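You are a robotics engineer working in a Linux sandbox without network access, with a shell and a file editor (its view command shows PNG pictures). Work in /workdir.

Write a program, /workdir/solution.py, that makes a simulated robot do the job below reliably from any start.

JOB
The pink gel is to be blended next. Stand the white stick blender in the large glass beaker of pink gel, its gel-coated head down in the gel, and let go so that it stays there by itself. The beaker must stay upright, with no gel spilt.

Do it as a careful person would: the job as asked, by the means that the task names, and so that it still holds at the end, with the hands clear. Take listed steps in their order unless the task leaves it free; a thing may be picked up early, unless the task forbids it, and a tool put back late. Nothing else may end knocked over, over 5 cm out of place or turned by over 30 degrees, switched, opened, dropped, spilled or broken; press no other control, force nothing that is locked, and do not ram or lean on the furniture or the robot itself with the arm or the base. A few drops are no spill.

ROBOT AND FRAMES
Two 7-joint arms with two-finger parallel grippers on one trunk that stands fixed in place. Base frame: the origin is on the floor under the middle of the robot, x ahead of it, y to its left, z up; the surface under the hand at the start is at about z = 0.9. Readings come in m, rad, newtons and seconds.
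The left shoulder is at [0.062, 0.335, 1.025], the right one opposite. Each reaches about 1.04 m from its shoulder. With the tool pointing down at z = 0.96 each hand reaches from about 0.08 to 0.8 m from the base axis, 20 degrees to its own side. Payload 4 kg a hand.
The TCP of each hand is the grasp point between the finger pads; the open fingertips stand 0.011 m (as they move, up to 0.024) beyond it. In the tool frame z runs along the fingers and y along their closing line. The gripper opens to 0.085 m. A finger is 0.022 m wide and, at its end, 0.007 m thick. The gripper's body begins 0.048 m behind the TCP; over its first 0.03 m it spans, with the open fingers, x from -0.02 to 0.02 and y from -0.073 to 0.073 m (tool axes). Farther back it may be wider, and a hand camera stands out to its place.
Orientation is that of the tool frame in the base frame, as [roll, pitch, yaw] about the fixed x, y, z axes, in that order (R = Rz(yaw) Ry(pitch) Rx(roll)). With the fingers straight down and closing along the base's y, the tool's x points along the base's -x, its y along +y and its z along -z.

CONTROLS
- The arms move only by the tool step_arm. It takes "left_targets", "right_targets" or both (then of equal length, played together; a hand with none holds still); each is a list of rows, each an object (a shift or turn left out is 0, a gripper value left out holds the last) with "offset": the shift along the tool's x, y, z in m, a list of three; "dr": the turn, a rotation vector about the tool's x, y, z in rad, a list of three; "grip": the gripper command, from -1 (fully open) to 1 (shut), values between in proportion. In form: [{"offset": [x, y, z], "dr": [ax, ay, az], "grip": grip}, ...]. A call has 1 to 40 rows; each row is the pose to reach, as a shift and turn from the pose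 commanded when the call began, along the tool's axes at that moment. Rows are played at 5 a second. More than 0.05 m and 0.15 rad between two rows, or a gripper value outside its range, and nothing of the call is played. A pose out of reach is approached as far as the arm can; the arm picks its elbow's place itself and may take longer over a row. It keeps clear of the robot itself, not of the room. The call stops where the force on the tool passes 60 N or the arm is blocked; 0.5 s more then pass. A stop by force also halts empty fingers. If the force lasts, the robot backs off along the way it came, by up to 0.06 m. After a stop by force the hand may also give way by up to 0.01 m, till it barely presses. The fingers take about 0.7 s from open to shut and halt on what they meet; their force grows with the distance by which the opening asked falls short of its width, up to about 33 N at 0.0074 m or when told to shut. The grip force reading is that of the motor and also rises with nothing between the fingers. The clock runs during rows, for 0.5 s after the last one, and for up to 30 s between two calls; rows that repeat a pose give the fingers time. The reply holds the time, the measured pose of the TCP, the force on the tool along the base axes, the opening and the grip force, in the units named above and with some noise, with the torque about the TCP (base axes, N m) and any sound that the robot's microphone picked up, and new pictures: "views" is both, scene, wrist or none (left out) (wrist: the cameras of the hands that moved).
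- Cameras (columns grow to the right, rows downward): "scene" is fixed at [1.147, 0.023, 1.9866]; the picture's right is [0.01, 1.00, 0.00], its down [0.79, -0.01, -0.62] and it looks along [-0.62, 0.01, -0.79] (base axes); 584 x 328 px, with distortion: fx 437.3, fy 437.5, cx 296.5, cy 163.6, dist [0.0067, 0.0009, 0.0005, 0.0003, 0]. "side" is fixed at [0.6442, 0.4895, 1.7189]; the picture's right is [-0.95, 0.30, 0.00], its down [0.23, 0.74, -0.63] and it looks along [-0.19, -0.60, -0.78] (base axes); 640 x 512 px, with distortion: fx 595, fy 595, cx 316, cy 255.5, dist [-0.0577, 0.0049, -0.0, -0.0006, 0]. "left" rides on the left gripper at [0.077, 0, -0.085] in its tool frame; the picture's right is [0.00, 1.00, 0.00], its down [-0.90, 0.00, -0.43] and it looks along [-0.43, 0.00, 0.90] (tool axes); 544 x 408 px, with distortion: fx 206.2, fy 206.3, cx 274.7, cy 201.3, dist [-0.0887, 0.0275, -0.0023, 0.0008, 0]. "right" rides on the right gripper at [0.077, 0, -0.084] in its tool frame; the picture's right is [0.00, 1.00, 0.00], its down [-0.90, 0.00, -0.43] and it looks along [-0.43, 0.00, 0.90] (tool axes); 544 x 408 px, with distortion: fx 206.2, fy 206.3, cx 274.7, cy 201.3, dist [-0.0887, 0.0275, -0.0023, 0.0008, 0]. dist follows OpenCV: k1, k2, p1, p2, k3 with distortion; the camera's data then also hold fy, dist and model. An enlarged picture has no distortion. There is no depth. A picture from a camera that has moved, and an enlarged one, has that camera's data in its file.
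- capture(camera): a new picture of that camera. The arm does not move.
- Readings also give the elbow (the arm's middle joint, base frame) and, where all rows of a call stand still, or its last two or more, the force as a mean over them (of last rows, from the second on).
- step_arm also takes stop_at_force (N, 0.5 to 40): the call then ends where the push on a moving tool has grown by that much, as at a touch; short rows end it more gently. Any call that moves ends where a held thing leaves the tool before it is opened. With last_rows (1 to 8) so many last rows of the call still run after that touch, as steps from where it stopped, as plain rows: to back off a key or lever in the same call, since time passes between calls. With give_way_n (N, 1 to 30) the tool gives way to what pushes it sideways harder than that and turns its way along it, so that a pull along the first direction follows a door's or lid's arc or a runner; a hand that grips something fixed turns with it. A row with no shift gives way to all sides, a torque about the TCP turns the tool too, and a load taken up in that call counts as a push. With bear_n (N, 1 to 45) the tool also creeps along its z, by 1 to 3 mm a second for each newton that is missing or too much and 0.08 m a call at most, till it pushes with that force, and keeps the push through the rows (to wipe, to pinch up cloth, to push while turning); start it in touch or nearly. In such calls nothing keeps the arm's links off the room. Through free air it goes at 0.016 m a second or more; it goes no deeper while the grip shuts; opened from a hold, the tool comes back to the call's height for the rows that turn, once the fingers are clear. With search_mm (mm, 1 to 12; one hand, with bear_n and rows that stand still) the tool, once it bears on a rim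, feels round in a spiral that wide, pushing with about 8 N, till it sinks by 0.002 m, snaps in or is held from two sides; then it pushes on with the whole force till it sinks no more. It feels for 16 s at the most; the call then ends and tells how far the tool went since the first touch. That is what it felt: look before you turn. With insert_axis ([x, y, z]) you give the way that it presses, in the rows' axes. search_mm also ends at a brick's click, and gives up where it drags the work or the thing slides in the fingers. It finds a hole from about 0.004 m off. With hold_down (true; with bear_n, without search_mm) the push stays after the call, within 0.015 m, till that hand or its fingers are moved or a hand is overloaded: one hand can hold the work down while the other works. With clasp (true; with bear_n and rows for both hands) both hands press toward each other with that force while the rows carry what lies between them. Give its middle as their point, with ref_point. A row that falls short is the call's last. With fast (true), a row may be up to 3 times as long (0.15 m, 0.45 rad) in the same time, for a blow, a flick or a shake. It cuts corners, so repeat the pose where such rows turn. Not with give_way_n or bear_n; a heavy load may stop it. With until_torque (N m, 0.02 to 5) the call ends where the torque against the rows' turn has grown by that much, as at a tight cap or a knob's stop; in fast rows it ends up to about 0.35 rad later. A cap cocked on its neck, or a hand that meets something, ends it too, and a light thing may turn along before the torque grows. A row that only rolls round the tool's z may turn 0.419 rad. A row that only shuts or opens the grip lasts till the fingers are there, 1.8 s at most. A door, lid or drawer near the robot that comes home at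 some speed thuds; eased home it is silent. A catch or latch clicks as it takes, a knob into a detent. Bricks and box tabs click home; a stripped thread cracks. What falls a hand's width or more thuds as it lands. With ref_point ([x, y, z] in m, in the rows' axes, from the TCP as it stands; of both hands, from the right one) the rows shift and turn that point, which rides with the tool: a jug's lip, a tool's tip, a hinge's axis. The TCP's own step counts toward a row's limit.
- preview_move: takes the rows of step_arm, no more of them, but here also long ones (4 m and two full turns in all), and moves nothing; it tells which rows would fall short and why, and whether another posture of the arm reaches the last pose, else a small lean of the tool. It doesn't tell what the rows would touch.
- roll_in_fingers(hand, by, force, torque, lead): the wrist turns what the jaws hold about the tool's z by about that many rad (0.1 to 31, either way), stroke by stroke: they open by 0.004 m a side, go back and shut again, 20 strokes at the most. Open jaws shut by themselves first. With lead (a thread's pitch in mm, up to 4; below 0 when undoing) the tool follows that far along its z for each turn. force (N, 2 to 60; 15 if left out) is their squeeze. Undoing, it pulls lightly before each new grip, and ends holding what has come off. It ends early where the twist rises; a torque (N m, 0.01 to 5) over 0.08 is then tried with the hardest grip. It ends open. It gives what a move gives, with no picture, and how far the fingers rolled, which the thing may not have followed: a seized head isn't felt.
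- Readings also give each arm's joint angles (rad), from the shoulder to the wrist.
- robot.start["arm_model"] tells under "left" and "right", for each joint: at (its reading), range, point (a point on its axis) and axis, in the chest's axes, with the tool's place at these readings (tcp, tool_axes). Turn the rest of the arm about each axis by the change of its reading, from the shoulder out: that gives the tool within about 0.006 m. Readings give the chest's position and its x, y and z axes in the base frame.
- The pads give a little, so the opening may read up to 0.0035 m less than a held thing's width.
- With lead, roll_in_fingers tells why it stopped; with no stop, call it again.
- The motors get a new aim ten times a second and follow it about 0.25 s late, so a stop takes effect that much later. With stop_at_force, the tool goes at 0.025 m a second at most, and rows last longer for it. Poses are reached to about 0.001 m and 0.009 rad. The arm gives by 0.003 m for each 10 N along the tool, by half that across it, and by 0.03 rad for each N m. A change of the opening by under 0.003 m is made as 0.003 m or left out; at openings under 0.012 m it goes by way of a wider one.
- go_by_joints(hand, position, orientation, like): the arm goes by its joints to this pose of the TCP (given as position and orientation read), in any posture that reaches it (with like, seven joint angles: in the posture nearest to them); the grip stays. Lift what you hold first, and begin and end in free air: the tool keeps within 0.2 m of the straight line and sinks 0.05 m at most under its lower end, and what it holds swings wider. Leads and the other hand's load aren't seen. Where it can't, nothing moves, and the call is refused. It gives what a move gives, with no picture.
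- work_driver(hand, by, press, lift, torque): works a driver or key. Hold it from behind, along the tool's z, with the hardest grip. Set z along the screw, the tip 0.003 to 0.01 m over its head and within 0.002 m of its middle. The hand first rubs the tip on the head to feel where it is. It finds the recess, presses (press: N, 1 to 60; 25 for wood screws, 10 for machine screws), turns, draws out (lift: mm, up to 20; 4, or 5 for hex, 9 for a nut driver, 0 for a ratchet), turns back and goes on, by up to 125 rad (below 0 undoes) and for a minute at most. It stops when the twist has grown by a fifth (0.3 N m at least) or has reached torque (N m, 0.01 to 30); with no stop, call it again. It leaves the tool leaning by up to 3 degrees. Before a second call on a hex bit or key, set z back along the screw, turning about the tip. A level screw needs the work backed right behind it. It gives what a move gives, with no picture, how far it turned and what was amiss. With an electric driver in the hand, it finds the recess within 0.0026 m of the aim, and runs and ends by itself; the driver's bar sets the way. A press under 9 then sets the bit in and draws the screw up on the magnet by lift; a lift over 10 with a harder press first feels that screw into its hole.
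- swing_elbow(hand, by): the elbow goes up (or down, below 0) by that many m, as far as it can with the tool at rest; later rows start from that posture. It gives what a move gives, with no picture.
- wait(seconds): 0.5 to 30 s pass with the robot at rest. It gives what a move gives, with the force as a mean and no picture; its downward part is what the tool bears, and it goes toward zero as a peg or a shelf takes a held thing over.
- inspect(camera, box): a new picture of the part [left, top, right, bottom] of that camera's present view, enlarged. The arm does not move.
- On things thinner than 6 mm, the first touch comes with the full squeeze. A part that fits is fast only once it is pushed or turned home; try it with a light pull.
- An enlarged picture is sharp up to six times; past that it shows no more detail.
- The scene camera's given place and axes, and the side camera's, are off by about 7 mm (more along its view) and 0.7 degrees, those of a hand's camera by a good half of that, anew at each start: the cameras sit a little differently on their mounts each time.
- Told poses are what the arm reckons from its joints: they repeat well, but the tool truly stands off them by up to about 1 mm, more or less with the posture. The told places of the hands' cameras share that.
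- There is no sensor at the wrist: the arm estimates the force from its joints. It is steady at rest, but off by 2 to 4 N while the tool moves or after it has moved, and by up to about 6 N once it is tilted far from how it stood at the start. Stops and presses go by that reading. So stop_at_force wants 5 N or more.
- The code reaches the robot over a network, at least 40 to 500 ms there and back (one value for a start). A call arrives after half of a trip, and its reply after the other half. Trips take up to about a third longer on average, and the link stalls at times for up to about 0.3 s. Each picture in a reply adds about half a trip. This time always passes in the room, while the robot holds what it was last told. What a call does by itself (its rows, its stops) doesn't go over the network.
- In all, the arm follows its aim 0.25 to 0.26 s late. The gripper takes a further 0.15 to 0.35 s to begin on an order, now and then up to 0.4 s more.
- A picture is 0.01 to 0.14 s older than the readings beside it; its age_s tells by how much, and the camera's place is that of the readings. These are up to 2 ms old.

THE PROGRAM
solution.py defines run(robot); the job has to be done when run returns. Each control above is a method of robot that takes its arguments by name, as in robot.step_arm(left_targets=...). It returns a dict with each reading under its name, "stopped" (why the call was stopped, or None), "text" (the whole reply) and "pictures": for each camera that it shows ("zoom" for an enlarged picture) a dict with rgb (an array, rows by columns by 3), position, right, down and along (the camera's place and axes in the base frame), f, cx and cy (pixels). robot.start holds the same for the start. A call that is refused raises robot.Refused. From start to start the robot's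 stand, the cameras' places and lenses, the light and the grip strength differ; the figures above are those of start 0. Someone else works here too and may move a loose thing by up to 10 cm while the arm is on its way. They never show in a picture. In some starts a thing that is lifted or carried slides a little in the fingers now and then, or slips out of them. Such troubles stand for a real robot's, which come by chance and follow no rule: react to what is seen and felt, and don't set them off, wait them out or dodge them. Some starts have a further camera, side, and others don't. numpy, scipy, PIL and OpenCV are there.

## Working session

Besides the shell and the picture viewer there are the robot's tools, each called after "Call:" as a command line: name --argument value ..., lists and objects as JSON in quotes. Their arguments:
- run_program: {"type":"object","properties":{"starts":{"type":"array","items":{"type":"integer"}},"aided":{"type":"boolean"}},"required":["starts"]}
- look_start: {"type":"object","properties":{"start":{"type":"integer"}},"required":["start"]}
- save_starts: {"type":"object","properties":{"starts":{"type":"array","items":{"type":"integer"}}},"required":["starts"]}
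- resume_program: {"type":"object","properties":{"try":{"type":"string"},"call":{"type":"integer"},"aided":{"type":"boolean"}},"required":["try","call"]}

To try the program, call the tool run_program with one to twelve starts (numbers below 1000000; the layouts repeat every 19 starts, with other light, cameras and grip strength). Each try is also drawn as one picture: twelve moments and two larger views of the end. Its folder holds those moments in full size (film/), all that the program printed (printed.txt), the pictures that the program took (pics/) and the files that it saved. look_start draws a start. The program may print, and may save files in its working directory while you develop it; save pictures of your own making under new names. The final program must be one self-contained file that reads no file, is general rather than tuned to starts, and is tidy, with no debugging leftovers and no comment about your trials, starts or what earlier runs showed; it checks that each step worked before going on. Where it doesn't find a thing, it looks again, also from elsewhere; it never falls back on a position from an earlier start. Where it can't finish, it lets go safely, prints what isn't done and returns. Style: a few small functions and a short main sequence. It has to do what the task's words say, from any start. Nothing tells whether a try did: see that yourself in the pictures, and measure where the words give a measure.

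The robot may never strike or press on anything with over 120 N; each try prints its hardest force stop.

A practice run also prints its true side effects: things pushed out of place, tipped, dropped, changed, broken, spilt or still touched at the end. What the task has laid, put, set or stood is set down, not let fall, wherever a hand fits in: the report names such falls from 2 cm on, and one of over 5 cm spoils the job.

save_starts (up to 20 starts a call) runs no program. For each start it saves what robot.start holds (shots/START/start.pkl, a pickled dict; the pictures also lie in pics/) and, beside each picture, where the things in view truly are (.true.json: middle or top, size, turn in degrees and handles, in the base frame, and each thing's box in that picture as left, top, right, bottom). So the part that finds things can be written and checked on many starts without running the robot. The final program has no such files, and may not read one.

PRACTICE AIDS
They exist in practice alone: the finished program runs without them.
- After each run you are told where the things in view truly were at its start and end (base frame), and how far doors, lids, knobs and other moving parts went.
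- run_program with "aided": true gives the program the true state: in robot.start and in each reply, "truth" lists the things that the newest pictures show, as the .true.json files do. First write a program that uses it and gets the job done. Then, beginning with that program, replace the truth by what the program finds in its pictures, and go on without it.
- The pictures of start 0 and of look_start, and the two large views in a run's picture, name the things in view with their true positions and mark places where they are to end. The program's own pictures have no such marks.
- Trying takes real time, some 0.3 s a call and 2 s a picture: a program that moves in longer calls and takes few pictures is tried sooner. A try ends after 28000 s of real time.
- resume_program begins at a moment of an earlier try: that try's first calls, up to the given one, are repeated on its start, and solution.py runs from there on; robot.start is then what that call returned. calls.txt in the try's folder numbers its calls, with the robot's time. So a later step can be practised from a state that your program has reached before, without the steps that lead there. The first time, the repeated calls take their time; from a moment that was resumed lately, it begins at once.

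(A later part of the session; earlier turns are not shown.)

View /workdir/pics/sheet0.png

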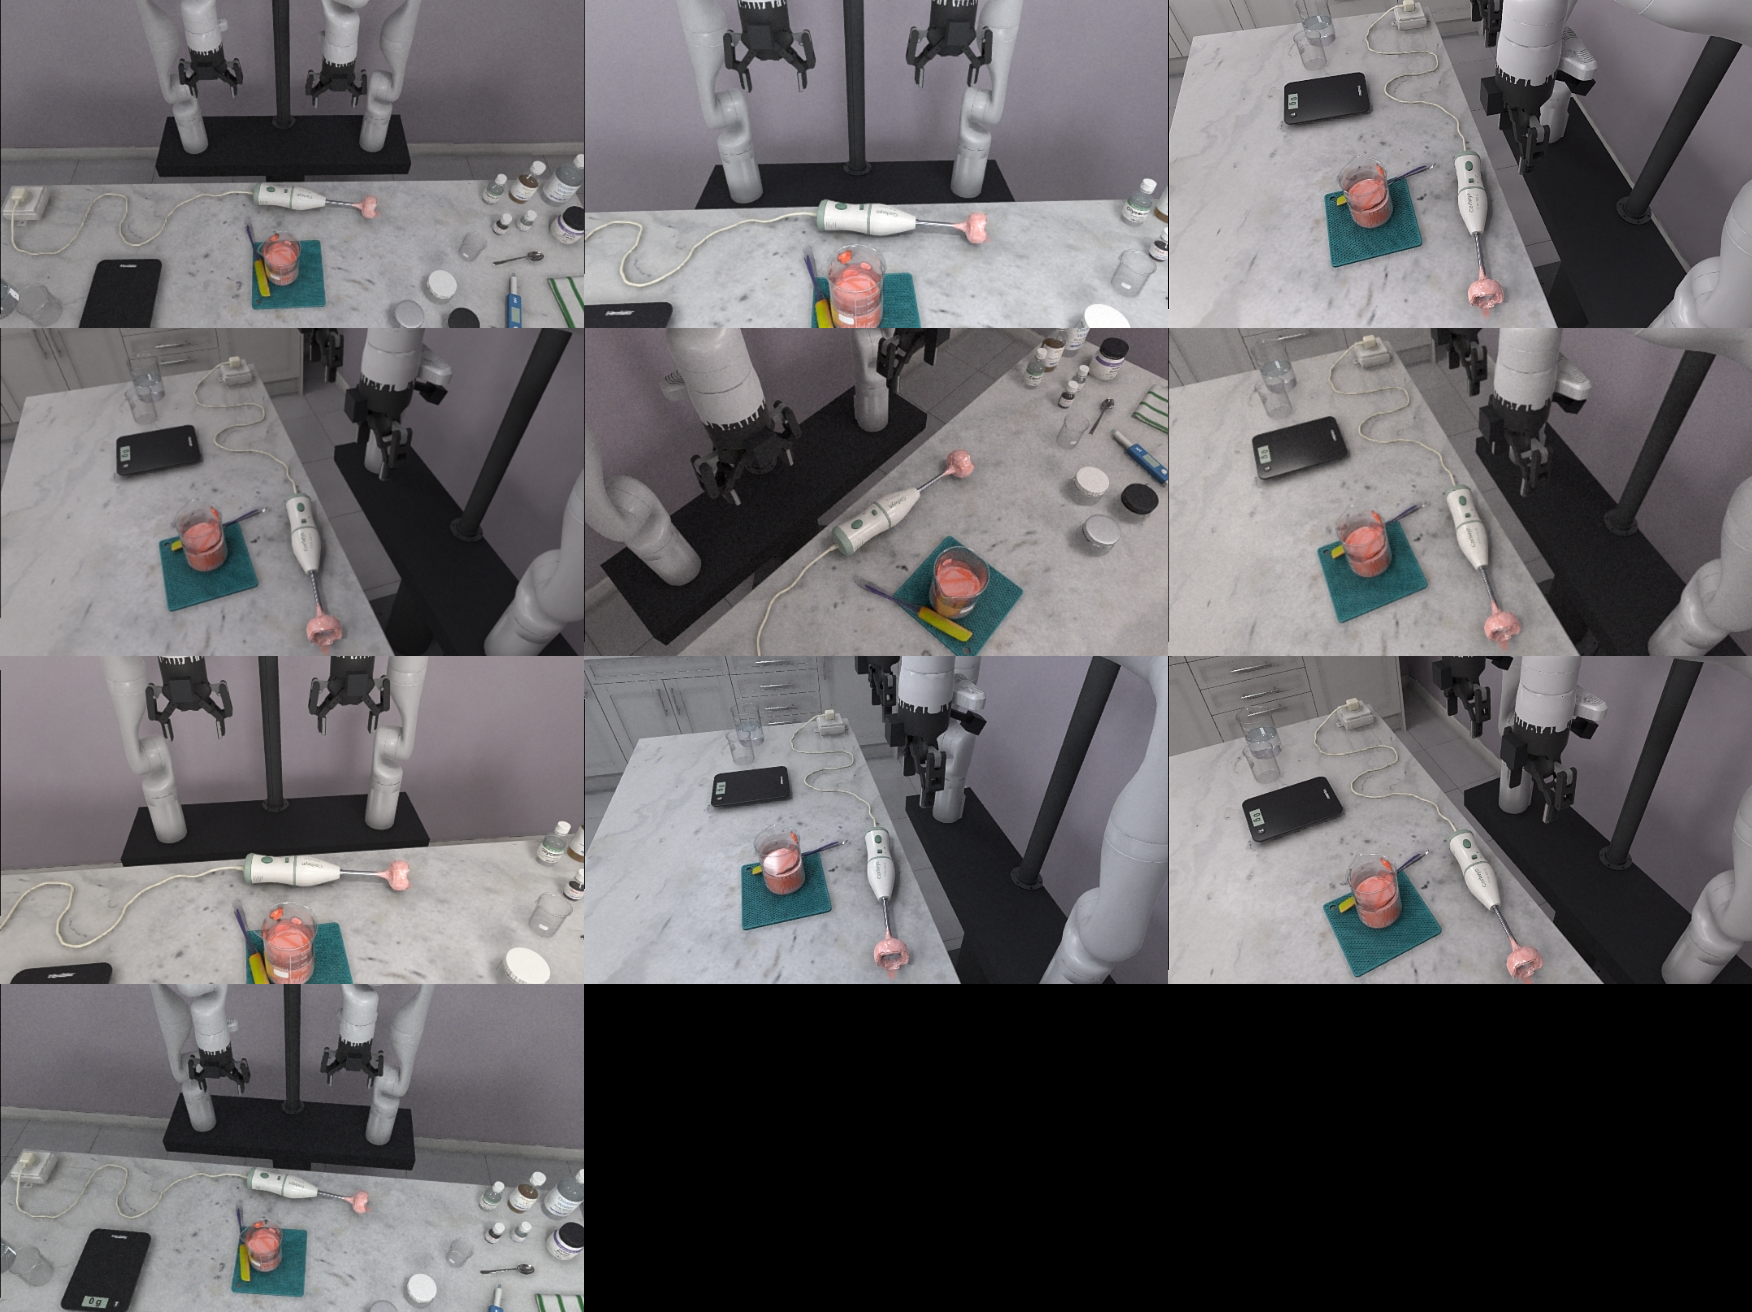

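View /workdir/pics/sheet1.png

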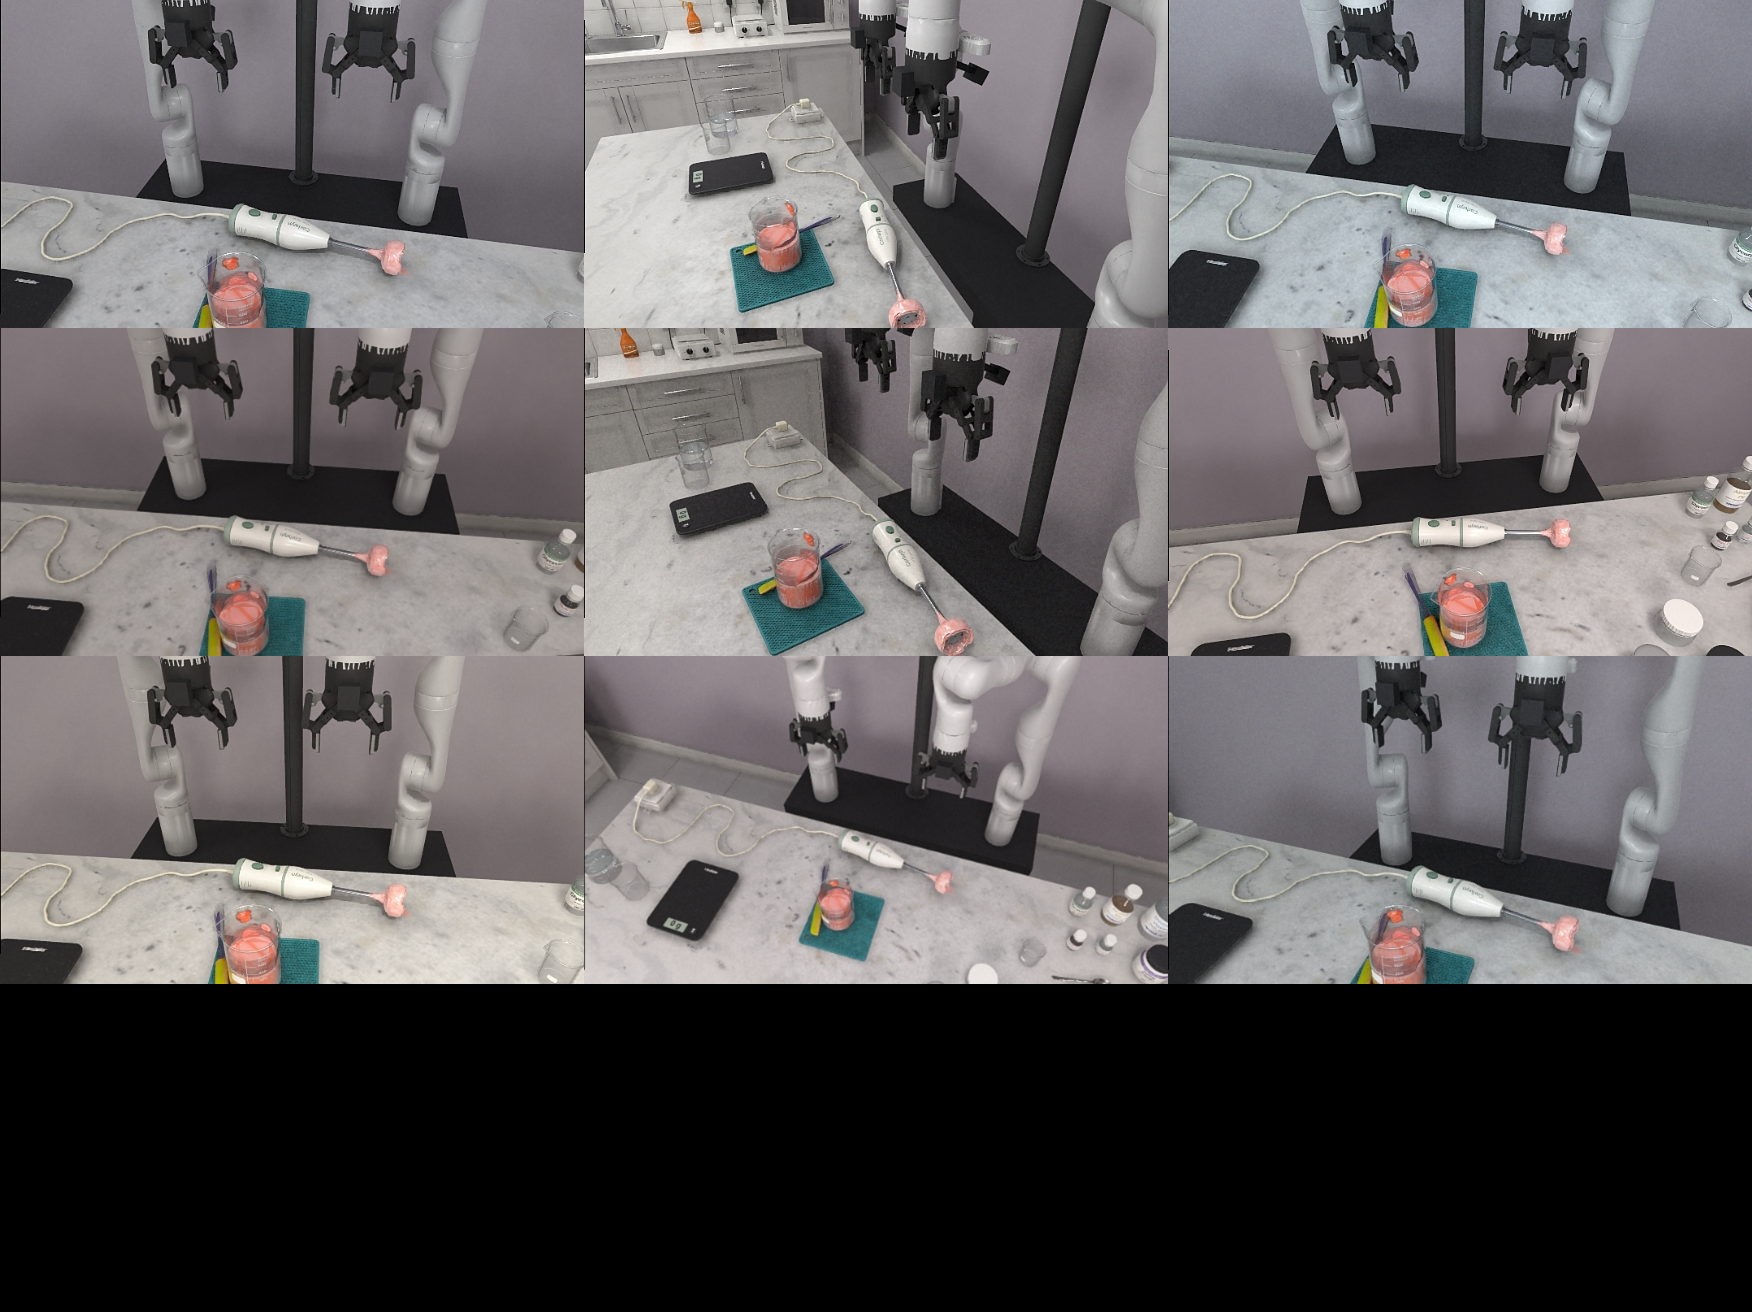

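```bash
mkdir -p /workdir/dev; cd /workdir; cat > dev/lib.py <<'EOF'
import numpy as np, cv2, pickle
from scipy.spatial.transform import Rotation as Rot

def pose(r,h):
    return np.array(r[h+'_position']), Rot.from_euler('xyz', r[h+'_orientation']).as_matrix()
def rows_to(p0,R0,p,R,step=0.04,turn=0.12,grip=None,nmin=1):
    d=R0.T@(np.array(p)-p0); w=Rot.from_matrix(R0.T@R).as_rotvec()
    n=max(nmin,int(np.ceil(max(np.linalg.norm(d)/step,np.linalg.norm(w)/turn))))
    rows=[{'offset':(d*k/n).tolist(),'dr':(w*k/n).tolist()} for k in range(1,n+1)]
    if grip is not None:
        for r in rows: r['grip']=grip
    return rows
def frame(z,x):
    z=np.array(z,float); z/=np.linalg.norm(z); x=np.array(x,float); x-=z*(x@z); x/=np.linalg.norm(x)
    return np.column_stack([x,np.cross(z,x),z])
class B:
    def __init__(s,robot): s.r=robot; s.last=robot.start
    def move(s,h,p,R,step=0.04,turn=0.12,grip=None,nmin=1,**kw):
        p0,R0=pose(s.last,h)
        s.last=s.r.step_arm(**{h+'_targets':rows_to(p0,R0,p,R,step,turn,grip,nmin)},**kw)
        q,Q=pose(s.last,h)
        print(h,'t',s.last['time'],'at',q,'err',np.round(q-p,4),np.round(Rot.from_matrix(Q@R.T).as_rotvec(),3),'F',s.last[h+'_wrist_force'],'T',s.last[h+'_torque'],'op',s.last[h+'_opening'],s.last[h+'_grasp_force'],s.last['stopped'],'J',s.last[h+'_joint angles'],'elbow',s.last[h+'_elbow'])
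        return s.last
    def preview(s,h,p,R):
        p0,R0=pose(s.last,h)
        return s.r.preview_move(**{h+'_targets':rows_to(p0,R0,p,R)})
def proj(pic,P):
    d=np.array(P)-pic['position']
    return np.array([pic['cx']+pic['f']*(d@pic['right'])/(d@pic['along']),pic['cy']+pic['f']*(d@pic['down'])/(d@pic['along'])])
EOF
cat dev/lib.py > solution.py; cat >> solution.py <<'EOF'
def run(robot):
    b=B(robot)
    T={t['name']:t for t in robot.start['truth']} if isinstance(robot.start['truth'],list) else robot.start['truth']
    print(robot.start['truth'])
    c=np.array(T['stick blender']['centre']); k=np.array(T['large glass beaker']['centre'])
    out={}
    def zoom(cam,P,hw,hh,name):
        pic=robot.capture(camera=cam)['pictures'][cam]
        u,v=proj(pic,P)
        r=robot.inspect(camera=cam,box=[int(max(u-hw,0)),int(max(v-hh,0)),int(u+hw),int(v+hh)])
        z=r['pictures']['zoom']; print(name,r['text'],{a:(x if a!='rgb' else x.shape) for a,x in z.items()})
        out[name]=z; out[name+'_full']=pic
    R=frame([0,0,-1],[-1,0,0])
    b.move('right',[0.3,-0.35,1.3],R)
    b.move('left',c+[0.07,0,0.2],R)
    zoom('left',c,140,60,'blender_top')
    zoom('left',c+[-0.012,-0.08,0],80,50,'body_top')
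    zoom('left',c+[0.02,0.13,0],50,40,'head_top')
    b.move('left',k+[0.075,0,0.25],R)
    zoom('left',k,60,60,'beaker_top')
    b.move('left',[0.35,0.2,1.25],R)
    zoom('side',k,70,70,'beaker_side')
    zoom('side',c+[0.025,0.16,0],45,45,'head_side')
    zoom('scene',k,40,40,'beaker_scene')
    zoom('scene',c,75,30,'blender_scene')
    pickle.dump(out,open('explore.pkl','wb'))
EOF
```

```text
(no output)
```

Call:
run_program --starts '[0]' --aided true

```text
start 0: the program ran to its end; ended at 11 s after 20 calls; force stops 0; side effects: none; picture: runs/002_start0/film.png
truly, at the start (base frame, m): stick blender middle [0.444, 0.084, 0.931], turned 171.0 degrees; large glass beaker middle [0.65, -0.006, 0.97], turned 90.0 degrees; blender speed switch middle [0.433, 0.011, 0.961], slid to 0.0 (shut 0.0, open 0.013); blender run button middle [0.426, -0.032, 0.96], slid to -0.0 (shut 0.0, open 0.003); beater disc middle [0.47, 0.251, 0.931], turned to -0.0 degrees (shut 0.0, open 360.0); silicone spatula middle [0.607, -0.071, 0.912], turned 16.0 degrees
truly, at the end (base frame, m): stick blender middle [0.444, 0.084, 0.931], turned 171.0 degrees; large glass beaker middle [0.65, -0.006, 0.97], turned 90.0 degrees; beater disc middle [0.47, 0.251, 0.931], turned to -0.0 degrees (shut 0.0, open 360.0); blender speed switch middle [0.433, 0.011, 0.961], slid to 0.0 (shut 0.0, open 0.013); blender run button middle [0.426, -0.032, 0.96], slid to -0.0 (shut 0.0, open 0.003); blender cord middle [0.486, -0.463, 0.908]
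truly, parts that move: blender speed switch slides from 0 (shut) to 13 (open) mm: 0 at the start, 0 to 0 on the way, 0 at the end; blender run button slides from 0 (shut) to 3 (open) mm: -0 at the start, -0 to -0 on the way, -0 at the end; beater disc turns from 0 (shut) to 360 (open) degrees: -0 at the start, -0 to -0 on the way, -0 at the end
 0.428 ]), 'along': array([ 4.280e-01,  6.000e-04, -9.038e-01]), 'f': 657.0, 'cx': 496.8, 'cy': 546.5, 'age_s': 0.039, 'rgb': (410, 544, 3)}
head_top 4.77 times; it has an f, cx and cy of its own {'position': array([0.4365, 0.0842, 1.2166]), 'right': array([0.0024, 1.    , 0.0017]), 'down': array([ 0.9037, -0.0029,  0.4281]), 'along': array([ 4.281e-01,  5.000e-04, -9.037e-01]), 'f': 982.8, 'cx': -217.5, 'cy': 578.6, 'age_s': 0.046, 'rgb': (410, 544, 3)}
left t 6.0 at [0.5734 0.0586 1.1552] err [-0.1516  0.0646 -0.0648] [-0.001 -0.003  0.002] F [0.0, 1.6, 0.5] T [-0.14, 0.03, -0.11] op 0.0852 0.1 None J [0.482, 0.798, -0.016, 0.29, 0.014, 2.051, 2.653] elbow [0.329, 0.1951, 1.319]
beaker_top 3.31 times; it has an f, cx and cy of its own {'position': array([0.4954, 0.0588, 1.241 ]), 'right': array([-8.e-04,  1.e+00, -3.e-04]), 'down': array([9.014e-01, 8.000e-04, 4.329e-01]), 'along': array([ 4.329e-01,  1.000e-04, -9.014e-01]), 'f': 682.2, 'cx': 422.4, 'cy': 156.5, 'age_s': 0.046, 'rgb': (410, 544, 3)}
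left t 8.8 at [0.3494 0.2004 1.25  ] err [-0.0006  0.0004  0.    ] [-0.006 -0.003  0.002] F [1.3, -0.3, -0.1] T [0.07, 0.1, -0.03] op 0.0852 0.1 None J [0.358, 0.056, -0.063, 1.143, 0.0, 1.939, 2.721] elbow [0.083, 0.327, 1.445]
beaker_side 3.63 times; it has an f, cx and cy of its own {'position': array([0.6442, 0.4895, 1.7189]), 'right': array([-0.9546,  0.2979,  0.    ]), 'down': array([ 0.2319,  0.743 , -0.6279]), 'along': array([-0.1871, -0.5994, -0.7783]), 'f': 2158.6, 'cx': 699.7, 'cy': 1.7, 'age_s': 0.051, 'rgb': (512, 640, 3)}
head_side 5.53 times; it has an f, cx and cy of its own {'position': array([0.6442, 0.4895, 1.7189]), 'right': array([-0.9546,  0.2979,  0.    ]), 'down': array([ 0.2319,  0.743 , -0.6279]), 'along': array([-0.1871, -0.5994, -0.7783]), 'f': 3291.8, 'cx': -71.9, 'cy': -880.6, 'age_s': 0.038, 'rgb': (512, 640, 3)}
beaker_scene 4.10 times; it has an f, cx and cy of its own {'position': array([1.147 , 0.023 , 1.9866]), 'right': array([0.015 , 0.9999, 0.    ]), 'down': array([ 0.7866, -0.0118, -0.6173]), 'along': array([-0.6172,  0.0092, -0.7867]), 'f': 1794.4, 'cx': 351.5, 'cy': -219.2, 'age_s': 0.077, 'rgb': (327, 584, 3)}
blender_scene 3.89 times; it has an f, cx and cy of its own {'position': array([1.147 , 0.023 , 1.9866]), 'right': array([0.015 , 0.9999, 0.    ]), 'down': array([ 0.7866, -0.0118, -0.6173]), 'along': array([-0.6172,  0.0092, -0.7867]), 'f': 1703.1, 'cx': 227.7, 'cy': 33.5, 'age_s': 0.07, 'rgb': (327, 584, 3)}
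```

```bash
cd /workdir; ls -R runs/002_start0 | head -80; cut -c1-400 runs/002_start0/printed.txt | head -20; cat runs/002_start0/calls.txt | cut -c1-200
python3 -c "
import pickle,cv2,numpy as np,glob
o=pickle.load(open(glob.glob('runs/002_start0/**/explore.pkl',recursive=True)[0],'rb'))
ims=[cv2.resize(o[k]['rgb'][:,:,::-1],(544,410)) for k in ['blender_top','body_top','head_top','beaker_top','beaker_side','head_side','beaker_scene','blender_scene','blender_top_full']]
cv2.imwrite('pics/e.png',np.vstack([np.hstack(ims[i:i+3]) for i in (0,3,6)]))
"
```

```text
runs/002_start0:
calls.txt
explore.pkl
film
film.png
pics
printed.txt
solution.py

runs/002_start0/film:
00_0s.png
01_0s.png
02_6s.png
03_6s.png
04_6s.png
05_10s.png
06_10s.png
07_10s.png
08_10s.png
09_10s.png
10_11s.png
11_11s.png

runs/002_start0/pics:
000_left.json
000_left.png
000_right.json
000_right.png
000_scene.json
000_scene.png
000_side.json
000_side.png
003_left.json
003_left.png
004_zoom.json
004_zoom.png
005_left.json
005_left.png
006_zoom.json
006_zoom.png
007_left.json
007_left.png
008_zoom.json
008_zoom.png
011_left.json
011_left.png
012_zoom.json
012_zoom.png
014_side.json
014_side.png
015_zoom.json
015_zoom.png
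016_side.json
016_side.png
017_zoom.json
017_zoom.png
018_scene.json
018_scene.png
019_zoom.json
019_zoom.png
020_scene.json
020_scene.png
021_zoom.json
021_zoom.png
[{'name': 'stick blender', 'centre': [0.444, 0.084, 0.931], 'size': [0.062, 0.062, 0.36], 'yaw': 171.0, 'tilt': 90, 'foot_top_z': [0.9, 0.962]}, {'name': 'large glass beaker', 'centre': [0.65, -0.006, 0.97], 'size': [0.105, 0.092, 0.127], 'yaw': 90.0, 'tilt': 0, 'foot_top_z': [0.906, 1.033]}, {'name': 'blender speed switch', 'centre': [0.433, 0.011, 0.961], 'handles': [[0.433, 0.011, 0.964]], 'mov
right t 1.4 at [ 0.314  -0.2853  1.2825] err [ 0.014   0.0647 -0.0175] [ 0.004 -0.005  0.002] F [0.1, -0.6, -0.7] T [-0.23, 0.08, -0.04] op 0.0852 0.1 None J [0.188, -0.052, 0.021, 1.136, -0.002, 2.051, 2.974] elbow [0.0391, -0.3389, 1.4451]
left t 3.1 at [0.5144 0.0847 1.1309] err [ 0.0004  0.0007 -0.0001] [ 0.002  0.003 -0.002] F [-1.5, 0.6, 0.7] T [0.02, -0.2, -0.03] op 0.0852 0.0 None J [0.391, 0.527, -0.218, 0.892, 0.11, 1.735, 2.581] elbow [0.2569, 0.2549, 1.3889]
blender_top 1.82 times; it has an f, cx and cy of its own {'position': array([0.4366, 0.0839, 1.2164]), 'right': array([0.0023, 1.    , 0.0018]), 'down': array([ 0.9038, -0.003 ,  0.428 ]), 'along': array([ 4.280e-01,  6.000e-04, -9.038e-01]), 'f': 375.8, 'cx': 274.0, 'cy': 379.8, 'age_s': 0.036, 'rgb': (410, 544, 3)}
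body_top 3.19 times; it has an f, cx and cy of its own {'position': array([0.4365, 0.0842, 1.2164]), 'right': array([0.0024, 1.    , 0.0018]), 'down': array([ 0.9038, -0.0029,  0.428 ]), 'along': array([ 4.280e-01,  6.000e-04, -9.038e-01]), 'f': 657.0, 'cx': 496.8, 'cy': 546.5, 'age_s': 0.039, 'rgb': (410, 544, 3)}
head_top 4.77 times; it has an f, cx and cy of its own {'position': array([0.4365, 0.0842, 1.2166]), 'right': array([0.0024, 1.    , 0.0017]), 'down': array([ 0.9037, -0.0029,  0.4281]), 'along': array([ 4.281e-01,  5.000e-04, -9.037e-01]), 'f': 982.8, 'cx': -217.5, 'cy': 578.6, 'age_s': 0.046, 'rgb': (410, 544, 3)}
left t 6.0 at [0.5734 0.0586 1.1552] err [-0.1516  0.0646 -0.0648] [-0.001 -0.003  0.002] F [0.0, 1.6, 0.5] T [-0.14, 0.03, -0.11] op 0.0852 0.1 None J [0.482, 0.798, -0.016, 0.29, 0.014, 2.051, 2.653] elbow [0.329, 0.1951, 1.319]
beaker_top 3.31 times; it has an f, cx and cy of its own {'position': array([0.4954, 0.0588, 1.241 ]), 'right': array([-8.e-04,  1.e+00, -3.e-04]), 'down': array([9.014e-01, 8.000e-04, 4.329e-01]), 'along': array([ 4.329e-01,  1.000e-04, -9.014e-01]), 'f': 682.2, 'cx': 422.4, 'cy': 156.5, 'age_s': 0.046, 'rgb': (410, 544, 3)}
left t 8.8 at [0.3494 0.2004 1.25  ] err [-0.0006  0.0004  0.    ] [-0.006 -0.003  0.002] F [1.3, -0.3, -0.1] T [0.07, 0.1, -0.03] op 0.0852 0.1 None J [0.358, 0.056, -0.063, 1.143, 0.0, 1.939, 2.721] elbow [0.083, 0.327, 1.445]
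beaker_side 3.63 times; it has an f, cx and cy of its own {'position': array([0.6442, 0.4895, 1.7189]), 'right': array([-0.9546,  0.2979,  0.    ]), 'down': array([ 0.2319,  0.743 , -0.6279]), 'along': array([-0.1871, -0.5994, -0.7783]), 'f': 2158.6, 'cx': 699.7, 'cy': 1.7, 'age_s': 0.051, 'rgb': (512, 640, 3)}
head_side 5.53 times; it has an f, cx and cy of its own {'position': array([0.6442, 0.4895, 1.7189]), 'right': array([-0.9546,  0.2979,  0.    ]), 'down': array([ 0.2319,  0.743 , -0.6279]), 'along': array([-0.1871, -0.5994, -0.7783]), 'f': 3291.8, 'cx': -71.9, 'cy': -880.6, 'age_s': 0.038, 'rgb': (512, 640, 3)}
beaker_scene 4.10 times; it has an f, cx and cy of its own {'position': array([1.147 , 0.023 , 1.9866]), 'right': array([0.015 , 0.9999, 0.    ]), 'down': array([ 0.7866, -0.0118, -0.6173]), 'along': array([-0.6172,  0.0092, -0.7867]), 'f': 1794.4, 'cx': 351.5, 'cy': -219.2, 'age_s': 0.077, 'rgb': (327, 584, 3)}
blender_scene 3.89 times; it has an f, cx and cy of its own {'position': array([1.147 , 0.023 , 1.9866]), 'right': array([0.015 , 0.9999, 0.    ]), 'down': array([ 0.7866, -0.0118, -0.6173]), 'along': array([-0.6172,  0.0092, -0.7867]), 'f': 1703.1, 'cx': 227.7, 'cy': 33.5, 'age_s': 0.07, 'rgb': (327, 584, 3)}
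1 1.4 s step_arm
2 3.1 s step_arm
3 3.2 s capture
4 3.5 s inspect
5 3.7 s capture
6 3.9 s inspect
7 4.1 s capture
8 4.4 s inspect
9 6.0 s step_arm
10 6.1 s capture
11 6.4 s inspect
12 8.8 s step_arm
13 8.9 s capture
14 9.2 s inspect
15 9.5 s capture
16 9.7 s inspect
17 10.0 s capture
18 10.2 s inspect
19 10.4 s capture
20 10.7 s inspect
```

View /workdir/pics/e.png

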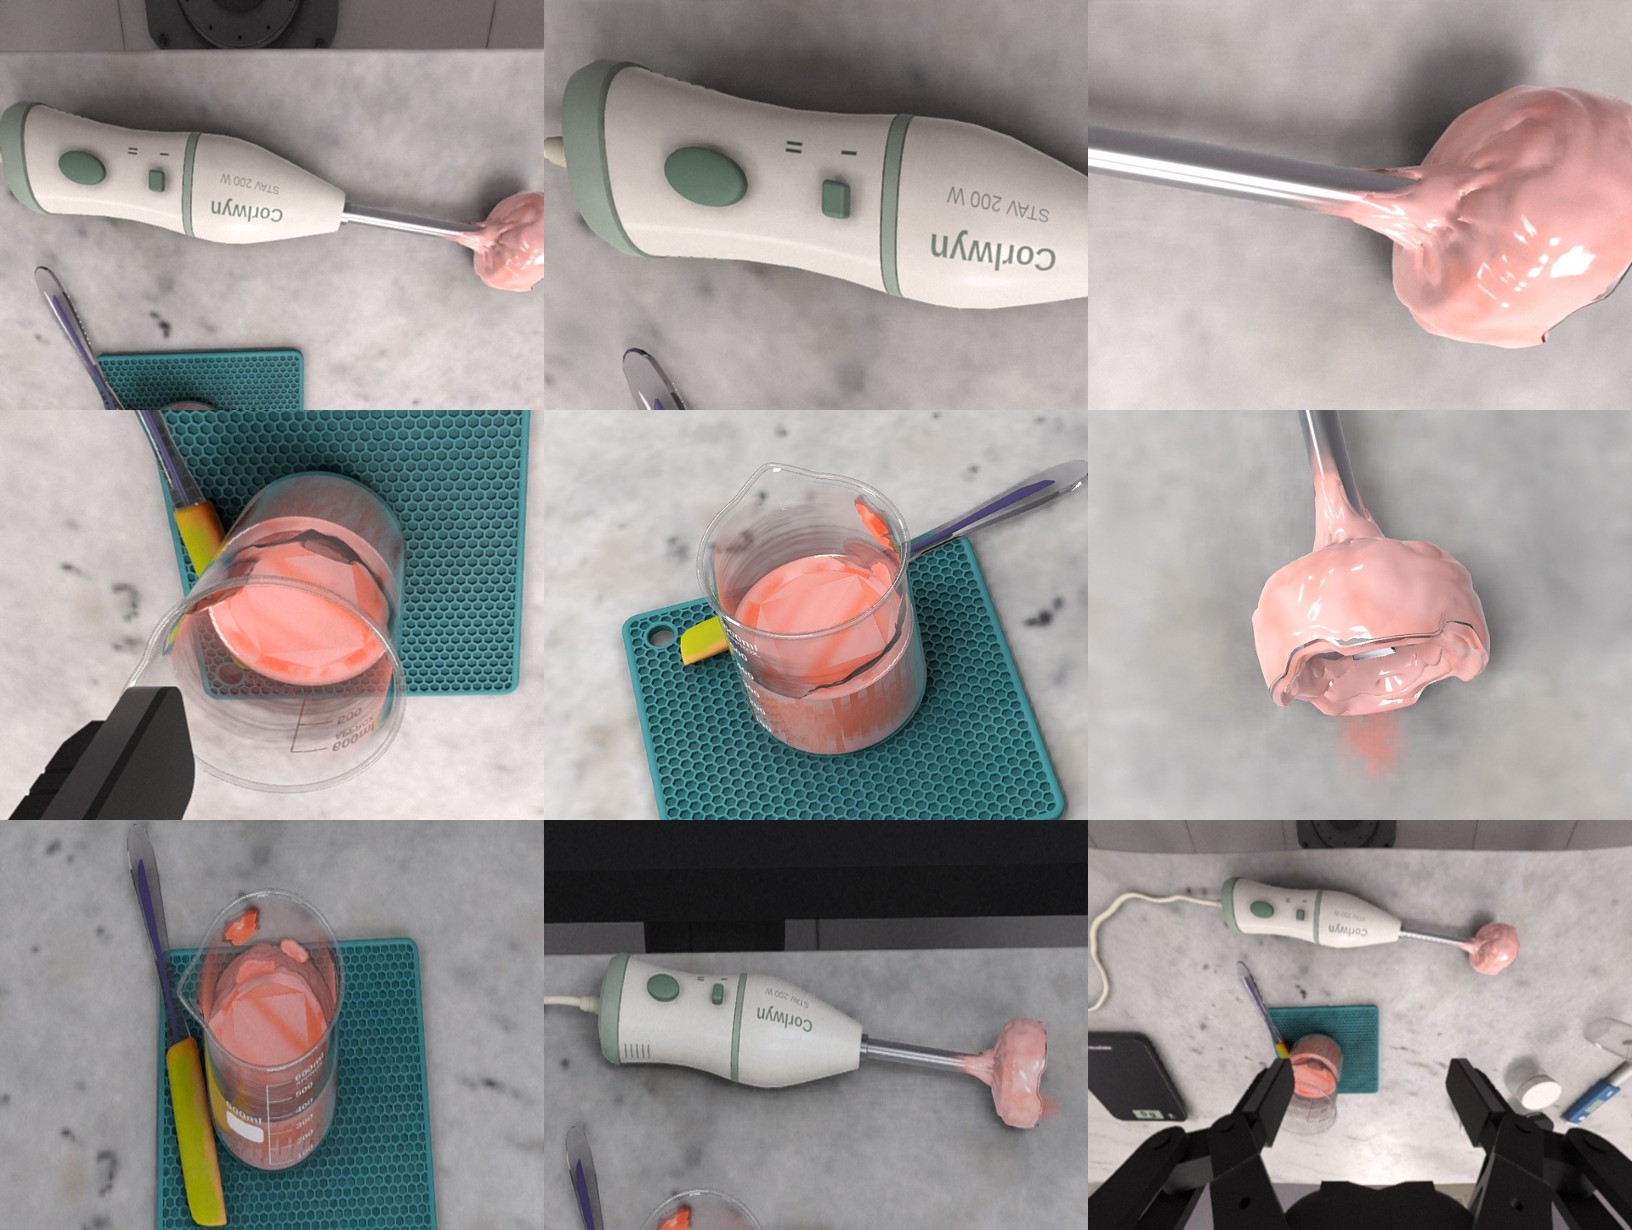

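```bash
cd /workdir; cat dev/lib.py > solution.py; cat >> solution.py <<'EOF'
def run(robot):
    b=B(robot)
    T={t['name']:t for t in robot.start['truth']}
    c=np.array(T['stick blender']['centre']); k=np.array(T['large glass beaker']['centre'])+[0,0.0065,0]
    a=np.array([0.156,0.988,0])
    def tr(r):
        for t in r.get('truth') or []:
            if t['name'] in('stick blender','large glass beaker','beater disc','blender run button'): print('     ',t['name'],t['centre'],t.get('tilt'),t.get('foot_top_z'),t.get('axis'))
    def wait(h='left',s=1.0):
        r=robot.wait(seconds=s); b.last=r; print('   wait',r[h+'_position'],r[h+'_wrist_force'],r[h+'_torque'],r[h+'_opening'],r[h+'_grasp_force'])
    b.move('right',[0.2,-0.36,1.2],frame([0.4,0,-1],[-1,0,0]))
    R=frame([0,0,-1],-a)
    S=-0.05
    g=c+a*S
    b.move('left',g+[0,0,0.15],R,views='wrist')
    b.move('left',g,R,step=0.03,views='wrist'); wait()
    b.move('left',g,R,grip=1,nmin=6,views='wrist'); wait()
    tr(b.move('left',g+[0,0,0.03],R,step=0.01,views='both')); wait()
    b.move('left',g+[0,0,0.2],R,step=0.025); wait()
    Rv=frame([0.85,-0.53,0],[0,0,1])
    L=0.18-S
    tr(b.move('left',[g[0]+0.05,g[1]+0.03,1.033+0.03+L],Rv,step=0.02,turn=0.08,views='both')); wait()
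    tr(b.move('left',[k[0],k[1],1.033+0.03+L],Rv,step=0.02,turn=0.08,views='both')); wait()
    print(b.preview('right',[0.33,-0.25,1.12],frame([0.7,0.6,-0.45],[0,0,-1]))['text'])
    tr(b.move('right',[0.33,-0.25,1.12],frame([0.7,0.6,-0.45],[0,0,-1]),views='both'))
    tr(b.move('left',[k[0],k[1],0.99+L],Rv,step=0.01,views='both',stop_at_force=6)); wait()
    tr(b.move('left',[k[0],k[1],0.93+L],Rv,step=0.01,views='both',stop_at_force=6)); wait()
    tr(b.move('left',[k[0],k[1],0.90+L],Rv,step=0.003,views='both',stop_at_force=6)); wait()
    print(b.last['text'])
    p,Q=pose(b.last,'left')
    r=robot.step_arm(left_targets=[{'grip':g} for g in np.linspace(-0.3,-1,10)],views='both'); b.last=r; tr(r); wait()
    tr(b.move('left',p-0.12*Rv[:,2],Rv,step=0.015,views='both')); wait(s=5)
    tr(robot.capture(camera='right'))
EOF
```

```text
(no output)
```

Call:
run_program --starts '[0]' --aided true

```text
start 0: the program ran to its end; ended at 66 s after 27 calls; force stops 0; side effects: none; picture: runs/003_start0/film.png
truly, at the start (base frame, m): stick blender middle [0.444, 0.084, 0.931], turned 171.0 degrees; large glass beaker middle [0.65, -0.006, 0.97], turned 90.0 degrees; blender speed switch middle [0.433, 0.011, 0.961], slid to 0.0 (shut 0.0, open 0.013); blender run button middle [0.426, -0.032, 0.96], slid to -0.0 (shut 0.0, open 0.003); beater disc middle [0.47, 0.251, 0.931], turned to -0.0 degrees (shut 0.0, open 360.0); silicone spatula middle [0.607, -0.071, 0.912], turned 16.0 degrees
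truly, at the end (base frame, m): stick blender middle [0.619, 0.035, 1.057], turned -137.0 degrees; large glass beaker middle [0.649, -0.005, 0.97], turned 90.0 degrees; beater disc middle [0.504, 0.158, 1.052], turned to -0.6 degrees (shut 0.0, open 360.0); blender speed switch middle [0.669, -0.019, 1.09], slid to 0.0 (shut 0.0, open 0.013); blender run button middle [0.698, -0.051, 1.09], slid to -0.0 (shut 0.0, open 0.003); silicone mat middle [0.654, 0.015, 0.903], turned 92.0 degrees; silicone spatula middle [0.605, -0.069, 0.912], turned 16.0 degrees; cream jar lid middle [0.785, 0.3, 0.949], turned 100.0 degrees; cream jar middle [0.785, 0.3, 0.926], turned 100.0 degrees; cream jar lid middle [0.71, 0.395, 0.949], turned 160.0 degrees; cream jar middle [0.71, 0.395, 0.926], turned 160.0 degrees; blender cord middle [0.668, -0.442, 0.938]
truly, parts that move: blender speed switch slides from 0 (shut) to 13 (open) mm: 0 at the start, 0 to 0 on the way, 0 at the end; blender run button slides from 0 (shut) to 3 (open) mm: -0 at the start, -0 to -0 on the way, -0 at the end; beater disc turns from 0 (shut) to 360 (open) degrees: -0 at the start, -0.6 to -0 on the way, -0.6 at the end; digital scale tare button slides from 0 (shut) to 2 (open) mm: -0 at the start, -0 to -0 on the way, -0 at the end
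] op 0.062 32.5 None J [0.988, 0.572, 0.728, 2.105, -2.915, 1.072, 2.655] elbow [0.1929, 0.141, 1.3757]
      stick blender [0.625, 0.016, 1.107] 53 [0.974, 1.241] None
      large glass beaker [0.65, -0.006, 0.97] 0 [0.906, 1.033] None
      blender run button [0.691, -0.024, 1.201] None None [0.51, -0.32, -0.8]
      beater disc [0.511, 0.087, 1.005] None None [0.68, -0.42, 0.6]
   wait [0.65, 0.0008, 1.13] [1.9, -5.2, -8.4] [0.46, -0.12, 0.58] 0.062 32.7
time: 52.5
left_position: [0.65, 0.0008, 1.13]
left_orientation: [1.582, -1.571, 1.004]
left_wrist_force: [1.9, -5.2, -8.4]
left_mean force: [1.75, -5.22, -8.35]
left_torque: [0.46, -0.12, 0.58]
left_opening: 0.062
left_grasp_force: 32.7
left_joint angles: [0.988, 0.572, 0.728, 2.105, -2.915, 1.072, 2.655]
left_elbow: [0.193, 0.1401, 1.376]
right_position: [0.3302, -0.2505, 1.1203]
right_orientation: [-3.131, 1.113, -2.427]
right_wrist_force: [-2.3, -2.7, -0.9]
right_mean force: [-2.22, -2.56, -0.82]
right_torque: [-0.03, -0.03, -0.01]
right_opening: 0.0852
right_grasp_force: 0.1
right_joint angles: [1.269, -1.126, 0.463, 2.492, 0.85, 0.667, 2.669]
right_elbow: [-0.047, -0.6929, 1.208]
chest position: [0.0003, 0.0, 1.0247]
chest axes: [[1.0, 0.0, -0.0002], [0.0, 1.0, 0.0], [0.0002, 0.0, 1.0]]
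      stick blender [0.619, 0.035, 1.057] 88 [1.02, 1.094] None
      large glass beaker [0.649, -0.005, 0.97] 0 [0.906, 1.033] None
      blender run button [0.698, -0.051, 1.09] None None [0.02, -0.03, -1.0]
      beater disc [0.504, 0.158, 1.052] None None [0.68, -0.73, 0.03]
   wait [0.6499, 0.0008, 1.13] [1.5, -5.0, 1.3] [0.38, -0.16, 0.71] 0.0852 0.1
left t 60.2 at [0.5474 0.0645 1.1298] err [-0.0008  0.0002 -0.0002] [-0.     0.    -0.002] F [2.2, -5.2, -0.9] T [0.19, -0.4, 0.55] op 0.0852 0.0 None J [1.033, 0.394, 0.791, 2.471, -2.861, 1.274, 2.77] elbow [0.1509, 0.1909, 1.412]
      stick blender [0.619, 0.035, 1.057] 88 [1.02, 1.094] None
      large glass beaker [0.649, -0.005, 0.97] 0 [0.906, 1.033] None
      beater disc [0.504, 0.158, 1.052] None None [0.68, -0.73, 0.03]
      blender run button [0.698, -0.051, 1.09] None None [0.02, -0.03, -1.0]
   wait [0.5479, 0.0642, 1.1296] [2.3, -5.1, -0.8] [0.21, -0.38, 0.53] 0.0852 0.1
      stick blender [0.619, 0.035, 1.057] 88 [1.02, 1.094] None
      large glass beaker [0.649, -0.005, 0.97] 0 [0.906, 1.033] None
      beater disc [0.504, 0.158, 1.052] None None [0.68, -0.73, 0.03]
      blender run button [0.698, -0.051, 1.09] None None [0.02, -0.03, -1.0]
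```

```bash
cd /workdir; cut -c1-260 runs/003_start0/printed.txt | grep -v -e 'glass' -e 'button' | head -50
```

```text
right t 2.2 at [ 0.2    -0.36    1.1997] err [ 0.      0.     -0.0003] [ 0.005 -0.003  0.003] F [0.2, 0.1, 0.1] T [-0.37, 0.06, 0.03] op 0.0852 0.1 None J [0.59, -0.714, 0.134, 1.806, 0.257, 1.689, 2.747] elbow [-0.1659, -0.4869, 1.3431]
left t 5.2 at [0.437  0.0345 1.0805] err [ 0.0008 -0.0001 -0.0005] [0.002 0.001 0.003] F [0.1, 0.6, 1.1] T [-0.09, 0.03, -0.06] op 0.0852 0.1 None J [0.618, 0.408, -0.073, 1.23, 0.03, 1.506, 1.038] elbow [0.199, 0.2379, 1.411]
left t 7.0 at [0.436  0.0349 0.9304] err [-0.0002  0.0003 -0.0006] [ 0.001  0.002 -0.001] F [-0.2, -0.2, 0.6] T [0.04, 0.01, -0.07] op 0.0852 0.0 None J [0.625, 0.51, -0.059, 1.569, 0.033, 1.066, 1.037] elbow [0.2289, 0.215, 1.3921]
   wait [0.4359, 0.0349, 0.9313] [0.4, -0.8, 0.8] [0.12, 0.09, -0.05] 0.0852 0.0
left t 11.2 at [0.4362 0.0349 0.9314] err [-0.      0.0003  0.0004] [ 0.     0.001 -0.001] F [1.0, -0.7, 0.3] T [0.06, 0.05, -0.04] op 0.062 32.6 None J [0.625, 0.506, -0.059, 1.571, 0.033, 1.065, 1.037] elbow [0.2281, 0.2152, 1.393]
   wait [0.4362, 0.0348, 0.9314] [0.4, -0.7, 0.2] [0.03, 0.1, -0.1] 0.062 32.9
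left t 14.2 at [0.4355 0.0347 0.9602] err [-0.0007  0.0001 -0.0008] [ 0.003  0.    -0.001] F [0.3, 0.8, -9.5] T [0.04, 0.0, -0.05] op 0.062 32.8 None J [0.623, 0.476, -0.063, 1.52, 0.035, 1.148, 1.033] elbow [0.219, 0.2219, 1.3991]
      stick blender [0.443, 0.084, 0.96] 91 [0.927, 0.993] None
      beater disc [0.469, 0.251, 0.962] None None [-0.15, -0.99, -0.01]
   wait [0.4356, 0.0346, 0.9602] [0.2, 0.7, -9.1] [0.03, 0.0, -0.07] 0.062 32.6
left t 18.1 at [0.4351 0.0348 1.1309] err [-0.0011  0.0002 -0.0001] [-0.005 -0.001 -0.001] F [0.1, 0.2, -9.8] T [0.1, 0.06, -0.03] op 0.062 32.8 None J [0.614, 0.4, -0.082, 1.082, 0.03, 1.656, 1.04] elbow [0.1969, 0.2399, 1.4121]
   wait [0.4353, 0.0348, 1.131] [0.4, 0.7, -8.8] [0.04, 0.12, 0.0] 0.062 32.5
left t 26.9 at [0.4868 0.0642 1.2934] err [ 0.0006 -0.0004  0.0004] [ 0.002  0.001 -0.003] F [0.6, -4.5, -9.8] T [0.54, -0.29, 0.5] op 0.062 32.9 None J [-0.08, -0.23, -0.482, 2.236, -2.782, 0.501, 2.717] elbow [-0.0391, 0.3279, 1.4341]
      stick blender [0.462, 0.079, 1.271] 53 [1.138, 1.403] None
      beater disc [0.348, 0.151, 1.17] None None [0.68, -0.43, 0.6]
   wait [0.4865, 0.0642, 1.2935] [0.7, -4.5, -9.7] [0.58, -0.26, 0.49] 0.062 33.5
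left t 32.2 at [6.493e-01 1.200e-03 1.294e+00] err [-0.0007  0.0007  0.001 ] [-0.001 -0.     0.006] F [0.6, -4.2, -9.7] T [0.39, -0.23, 0.39] op 0.062 32.9 None J [0.471, 0.206, 0.003, 1.838, -2.957, 0.48, 2.976] elbow [0.1389, 0.296, 1.4371]
      stick blender [0.624, 0.016, 1.271] 53 [1.138, 1.405] None
      beater disc [0.51, 0.086, 1.169] None None [0.68, -0.42, 0.6]
   wait [0.6494, 0.0017, 1.2938] [-0.1, -4.9, -10.3] [0.37, -0.27, 0.53] 0.062 33.1
every row is in reach
right t 36.6 at [ 0.3301 -0.2501  1.1202] err [ 0.0001 -0.0001  0.0002] [-0.004  0.    -0.001] F [-2.2, -2.3, -0.9] T [-0.05, -0.04, -0.03] op 0.0852 0.1 None J [1.272, -1.127, 0.464, 2.491, 0.848, 0.668, 2.67] elbow [-0.0448, -0.694, 1.2081]
      stick blender [0.625, 0.016, 1.271] 53 [1.137, 1.404] None
      beater disc [0.51, 0.087, 1.169] None None [0.68, -0.42, 0.6]
left t 40.5 at [6.5050e-01 3.0000e-04 1.2207e+00] err [ 0.0005 -0.0002  0.0007] [-0.     0.     0.001] F [0.8, -4.8, -7.4] T [0.47, -0.01, 0.53] op 0.062 32.6 None J [0.705, 0.314, 0.302, 1.979, -2.936, 0.733, 2.897] elbow [0.164, 0.2489, 1.424]
      stick blender [0.626, 0.015, 1.198] 53 [1.064, 1.331] None
      beater disc [0.511, 0.086, 1.096] None None [0.68, -0.42, 0.6]
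   wait [0.6508, 0.0005, 1.2196] [1.3, -4.9, -8.9] [0.37, -0.16, 0.54] 0.062 33.0
left t 46.1 at [ 6.499e-01 -3.000e-04  1.160e+00] err [-0.0001 -0.0008 -0.    ] [-0.     0.    -0.001] F [1.3, -4.1, -9.8] T [0.39, -0.19, 0.56] op 0.062 32.7 None J [0.86, 0.456, 0.524, 2.068, -2.929, 0.949, 2.789] elbow [0.1871, 0.1919, 1.401]
      stick blender [0.625, 0.015, 1.137] 53 [1.004, 1.27] None
      beater disc [0.511, 0.085, 1.035] None None [0.68, -0.42, 0.6]
   wait [0.6498, -0.0005, 1.1603] [1.9, -4.6, -8.8] [0.45, -0.11, 0.58] 0.062 33.0
left t 50.7 at [6.5000e-01 9.0000e-04 1.1301e+00] err [0.     0.0004 0.0001] [ 0. -0. -0.] F [1.7, -5.0, -8.0] T [0.45, -0.1, 0.58] op 0.062 32.5 None J [0.988, 0.572, 0.728, 2.105, -2.915, 1.072, 2.655] elbow [0.1929, 0.141, 1.3757]
      stick blender [0.625, 0.016, 1.107] 53 [0.974, 1.241] None
      beater disc [0.511, 0.087, 1.005] None None [0.68, -0.42, 0.6]
   wait [0.65, 0.0008, 1.13] [1.9, -5.2, -8.4] [0.46, -0.12, 0.58] 0.062 32.7
time: 52.5
left_position: [0.65, 0.0008, 1.13]
left_orientation: [1.582, -1.571, 1.004]
left_wrist_force: [1.9, -5.2, -8.4]
left_mean force: [1.75, -5.22, -8.35]
left_torque: [0.46, -0.12, 0.58]
left_opening: 0.062
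left_grasp_force: 32.7
left_joint angles: [0.988, 0.572, 0.728, 2.105, -2.915, 1.072, 2.655]
left_elbow: [0.193, 0.1401, 1.376]
right_position: [0.3302, -0.2505, 1.1203]
right_orientation: [-3.131, 1.113, -2.427]
right_wrist_force: [-2.3, -2.7, -0.9]
right_mean force: [-2.22, -2.56, -0.82]
```

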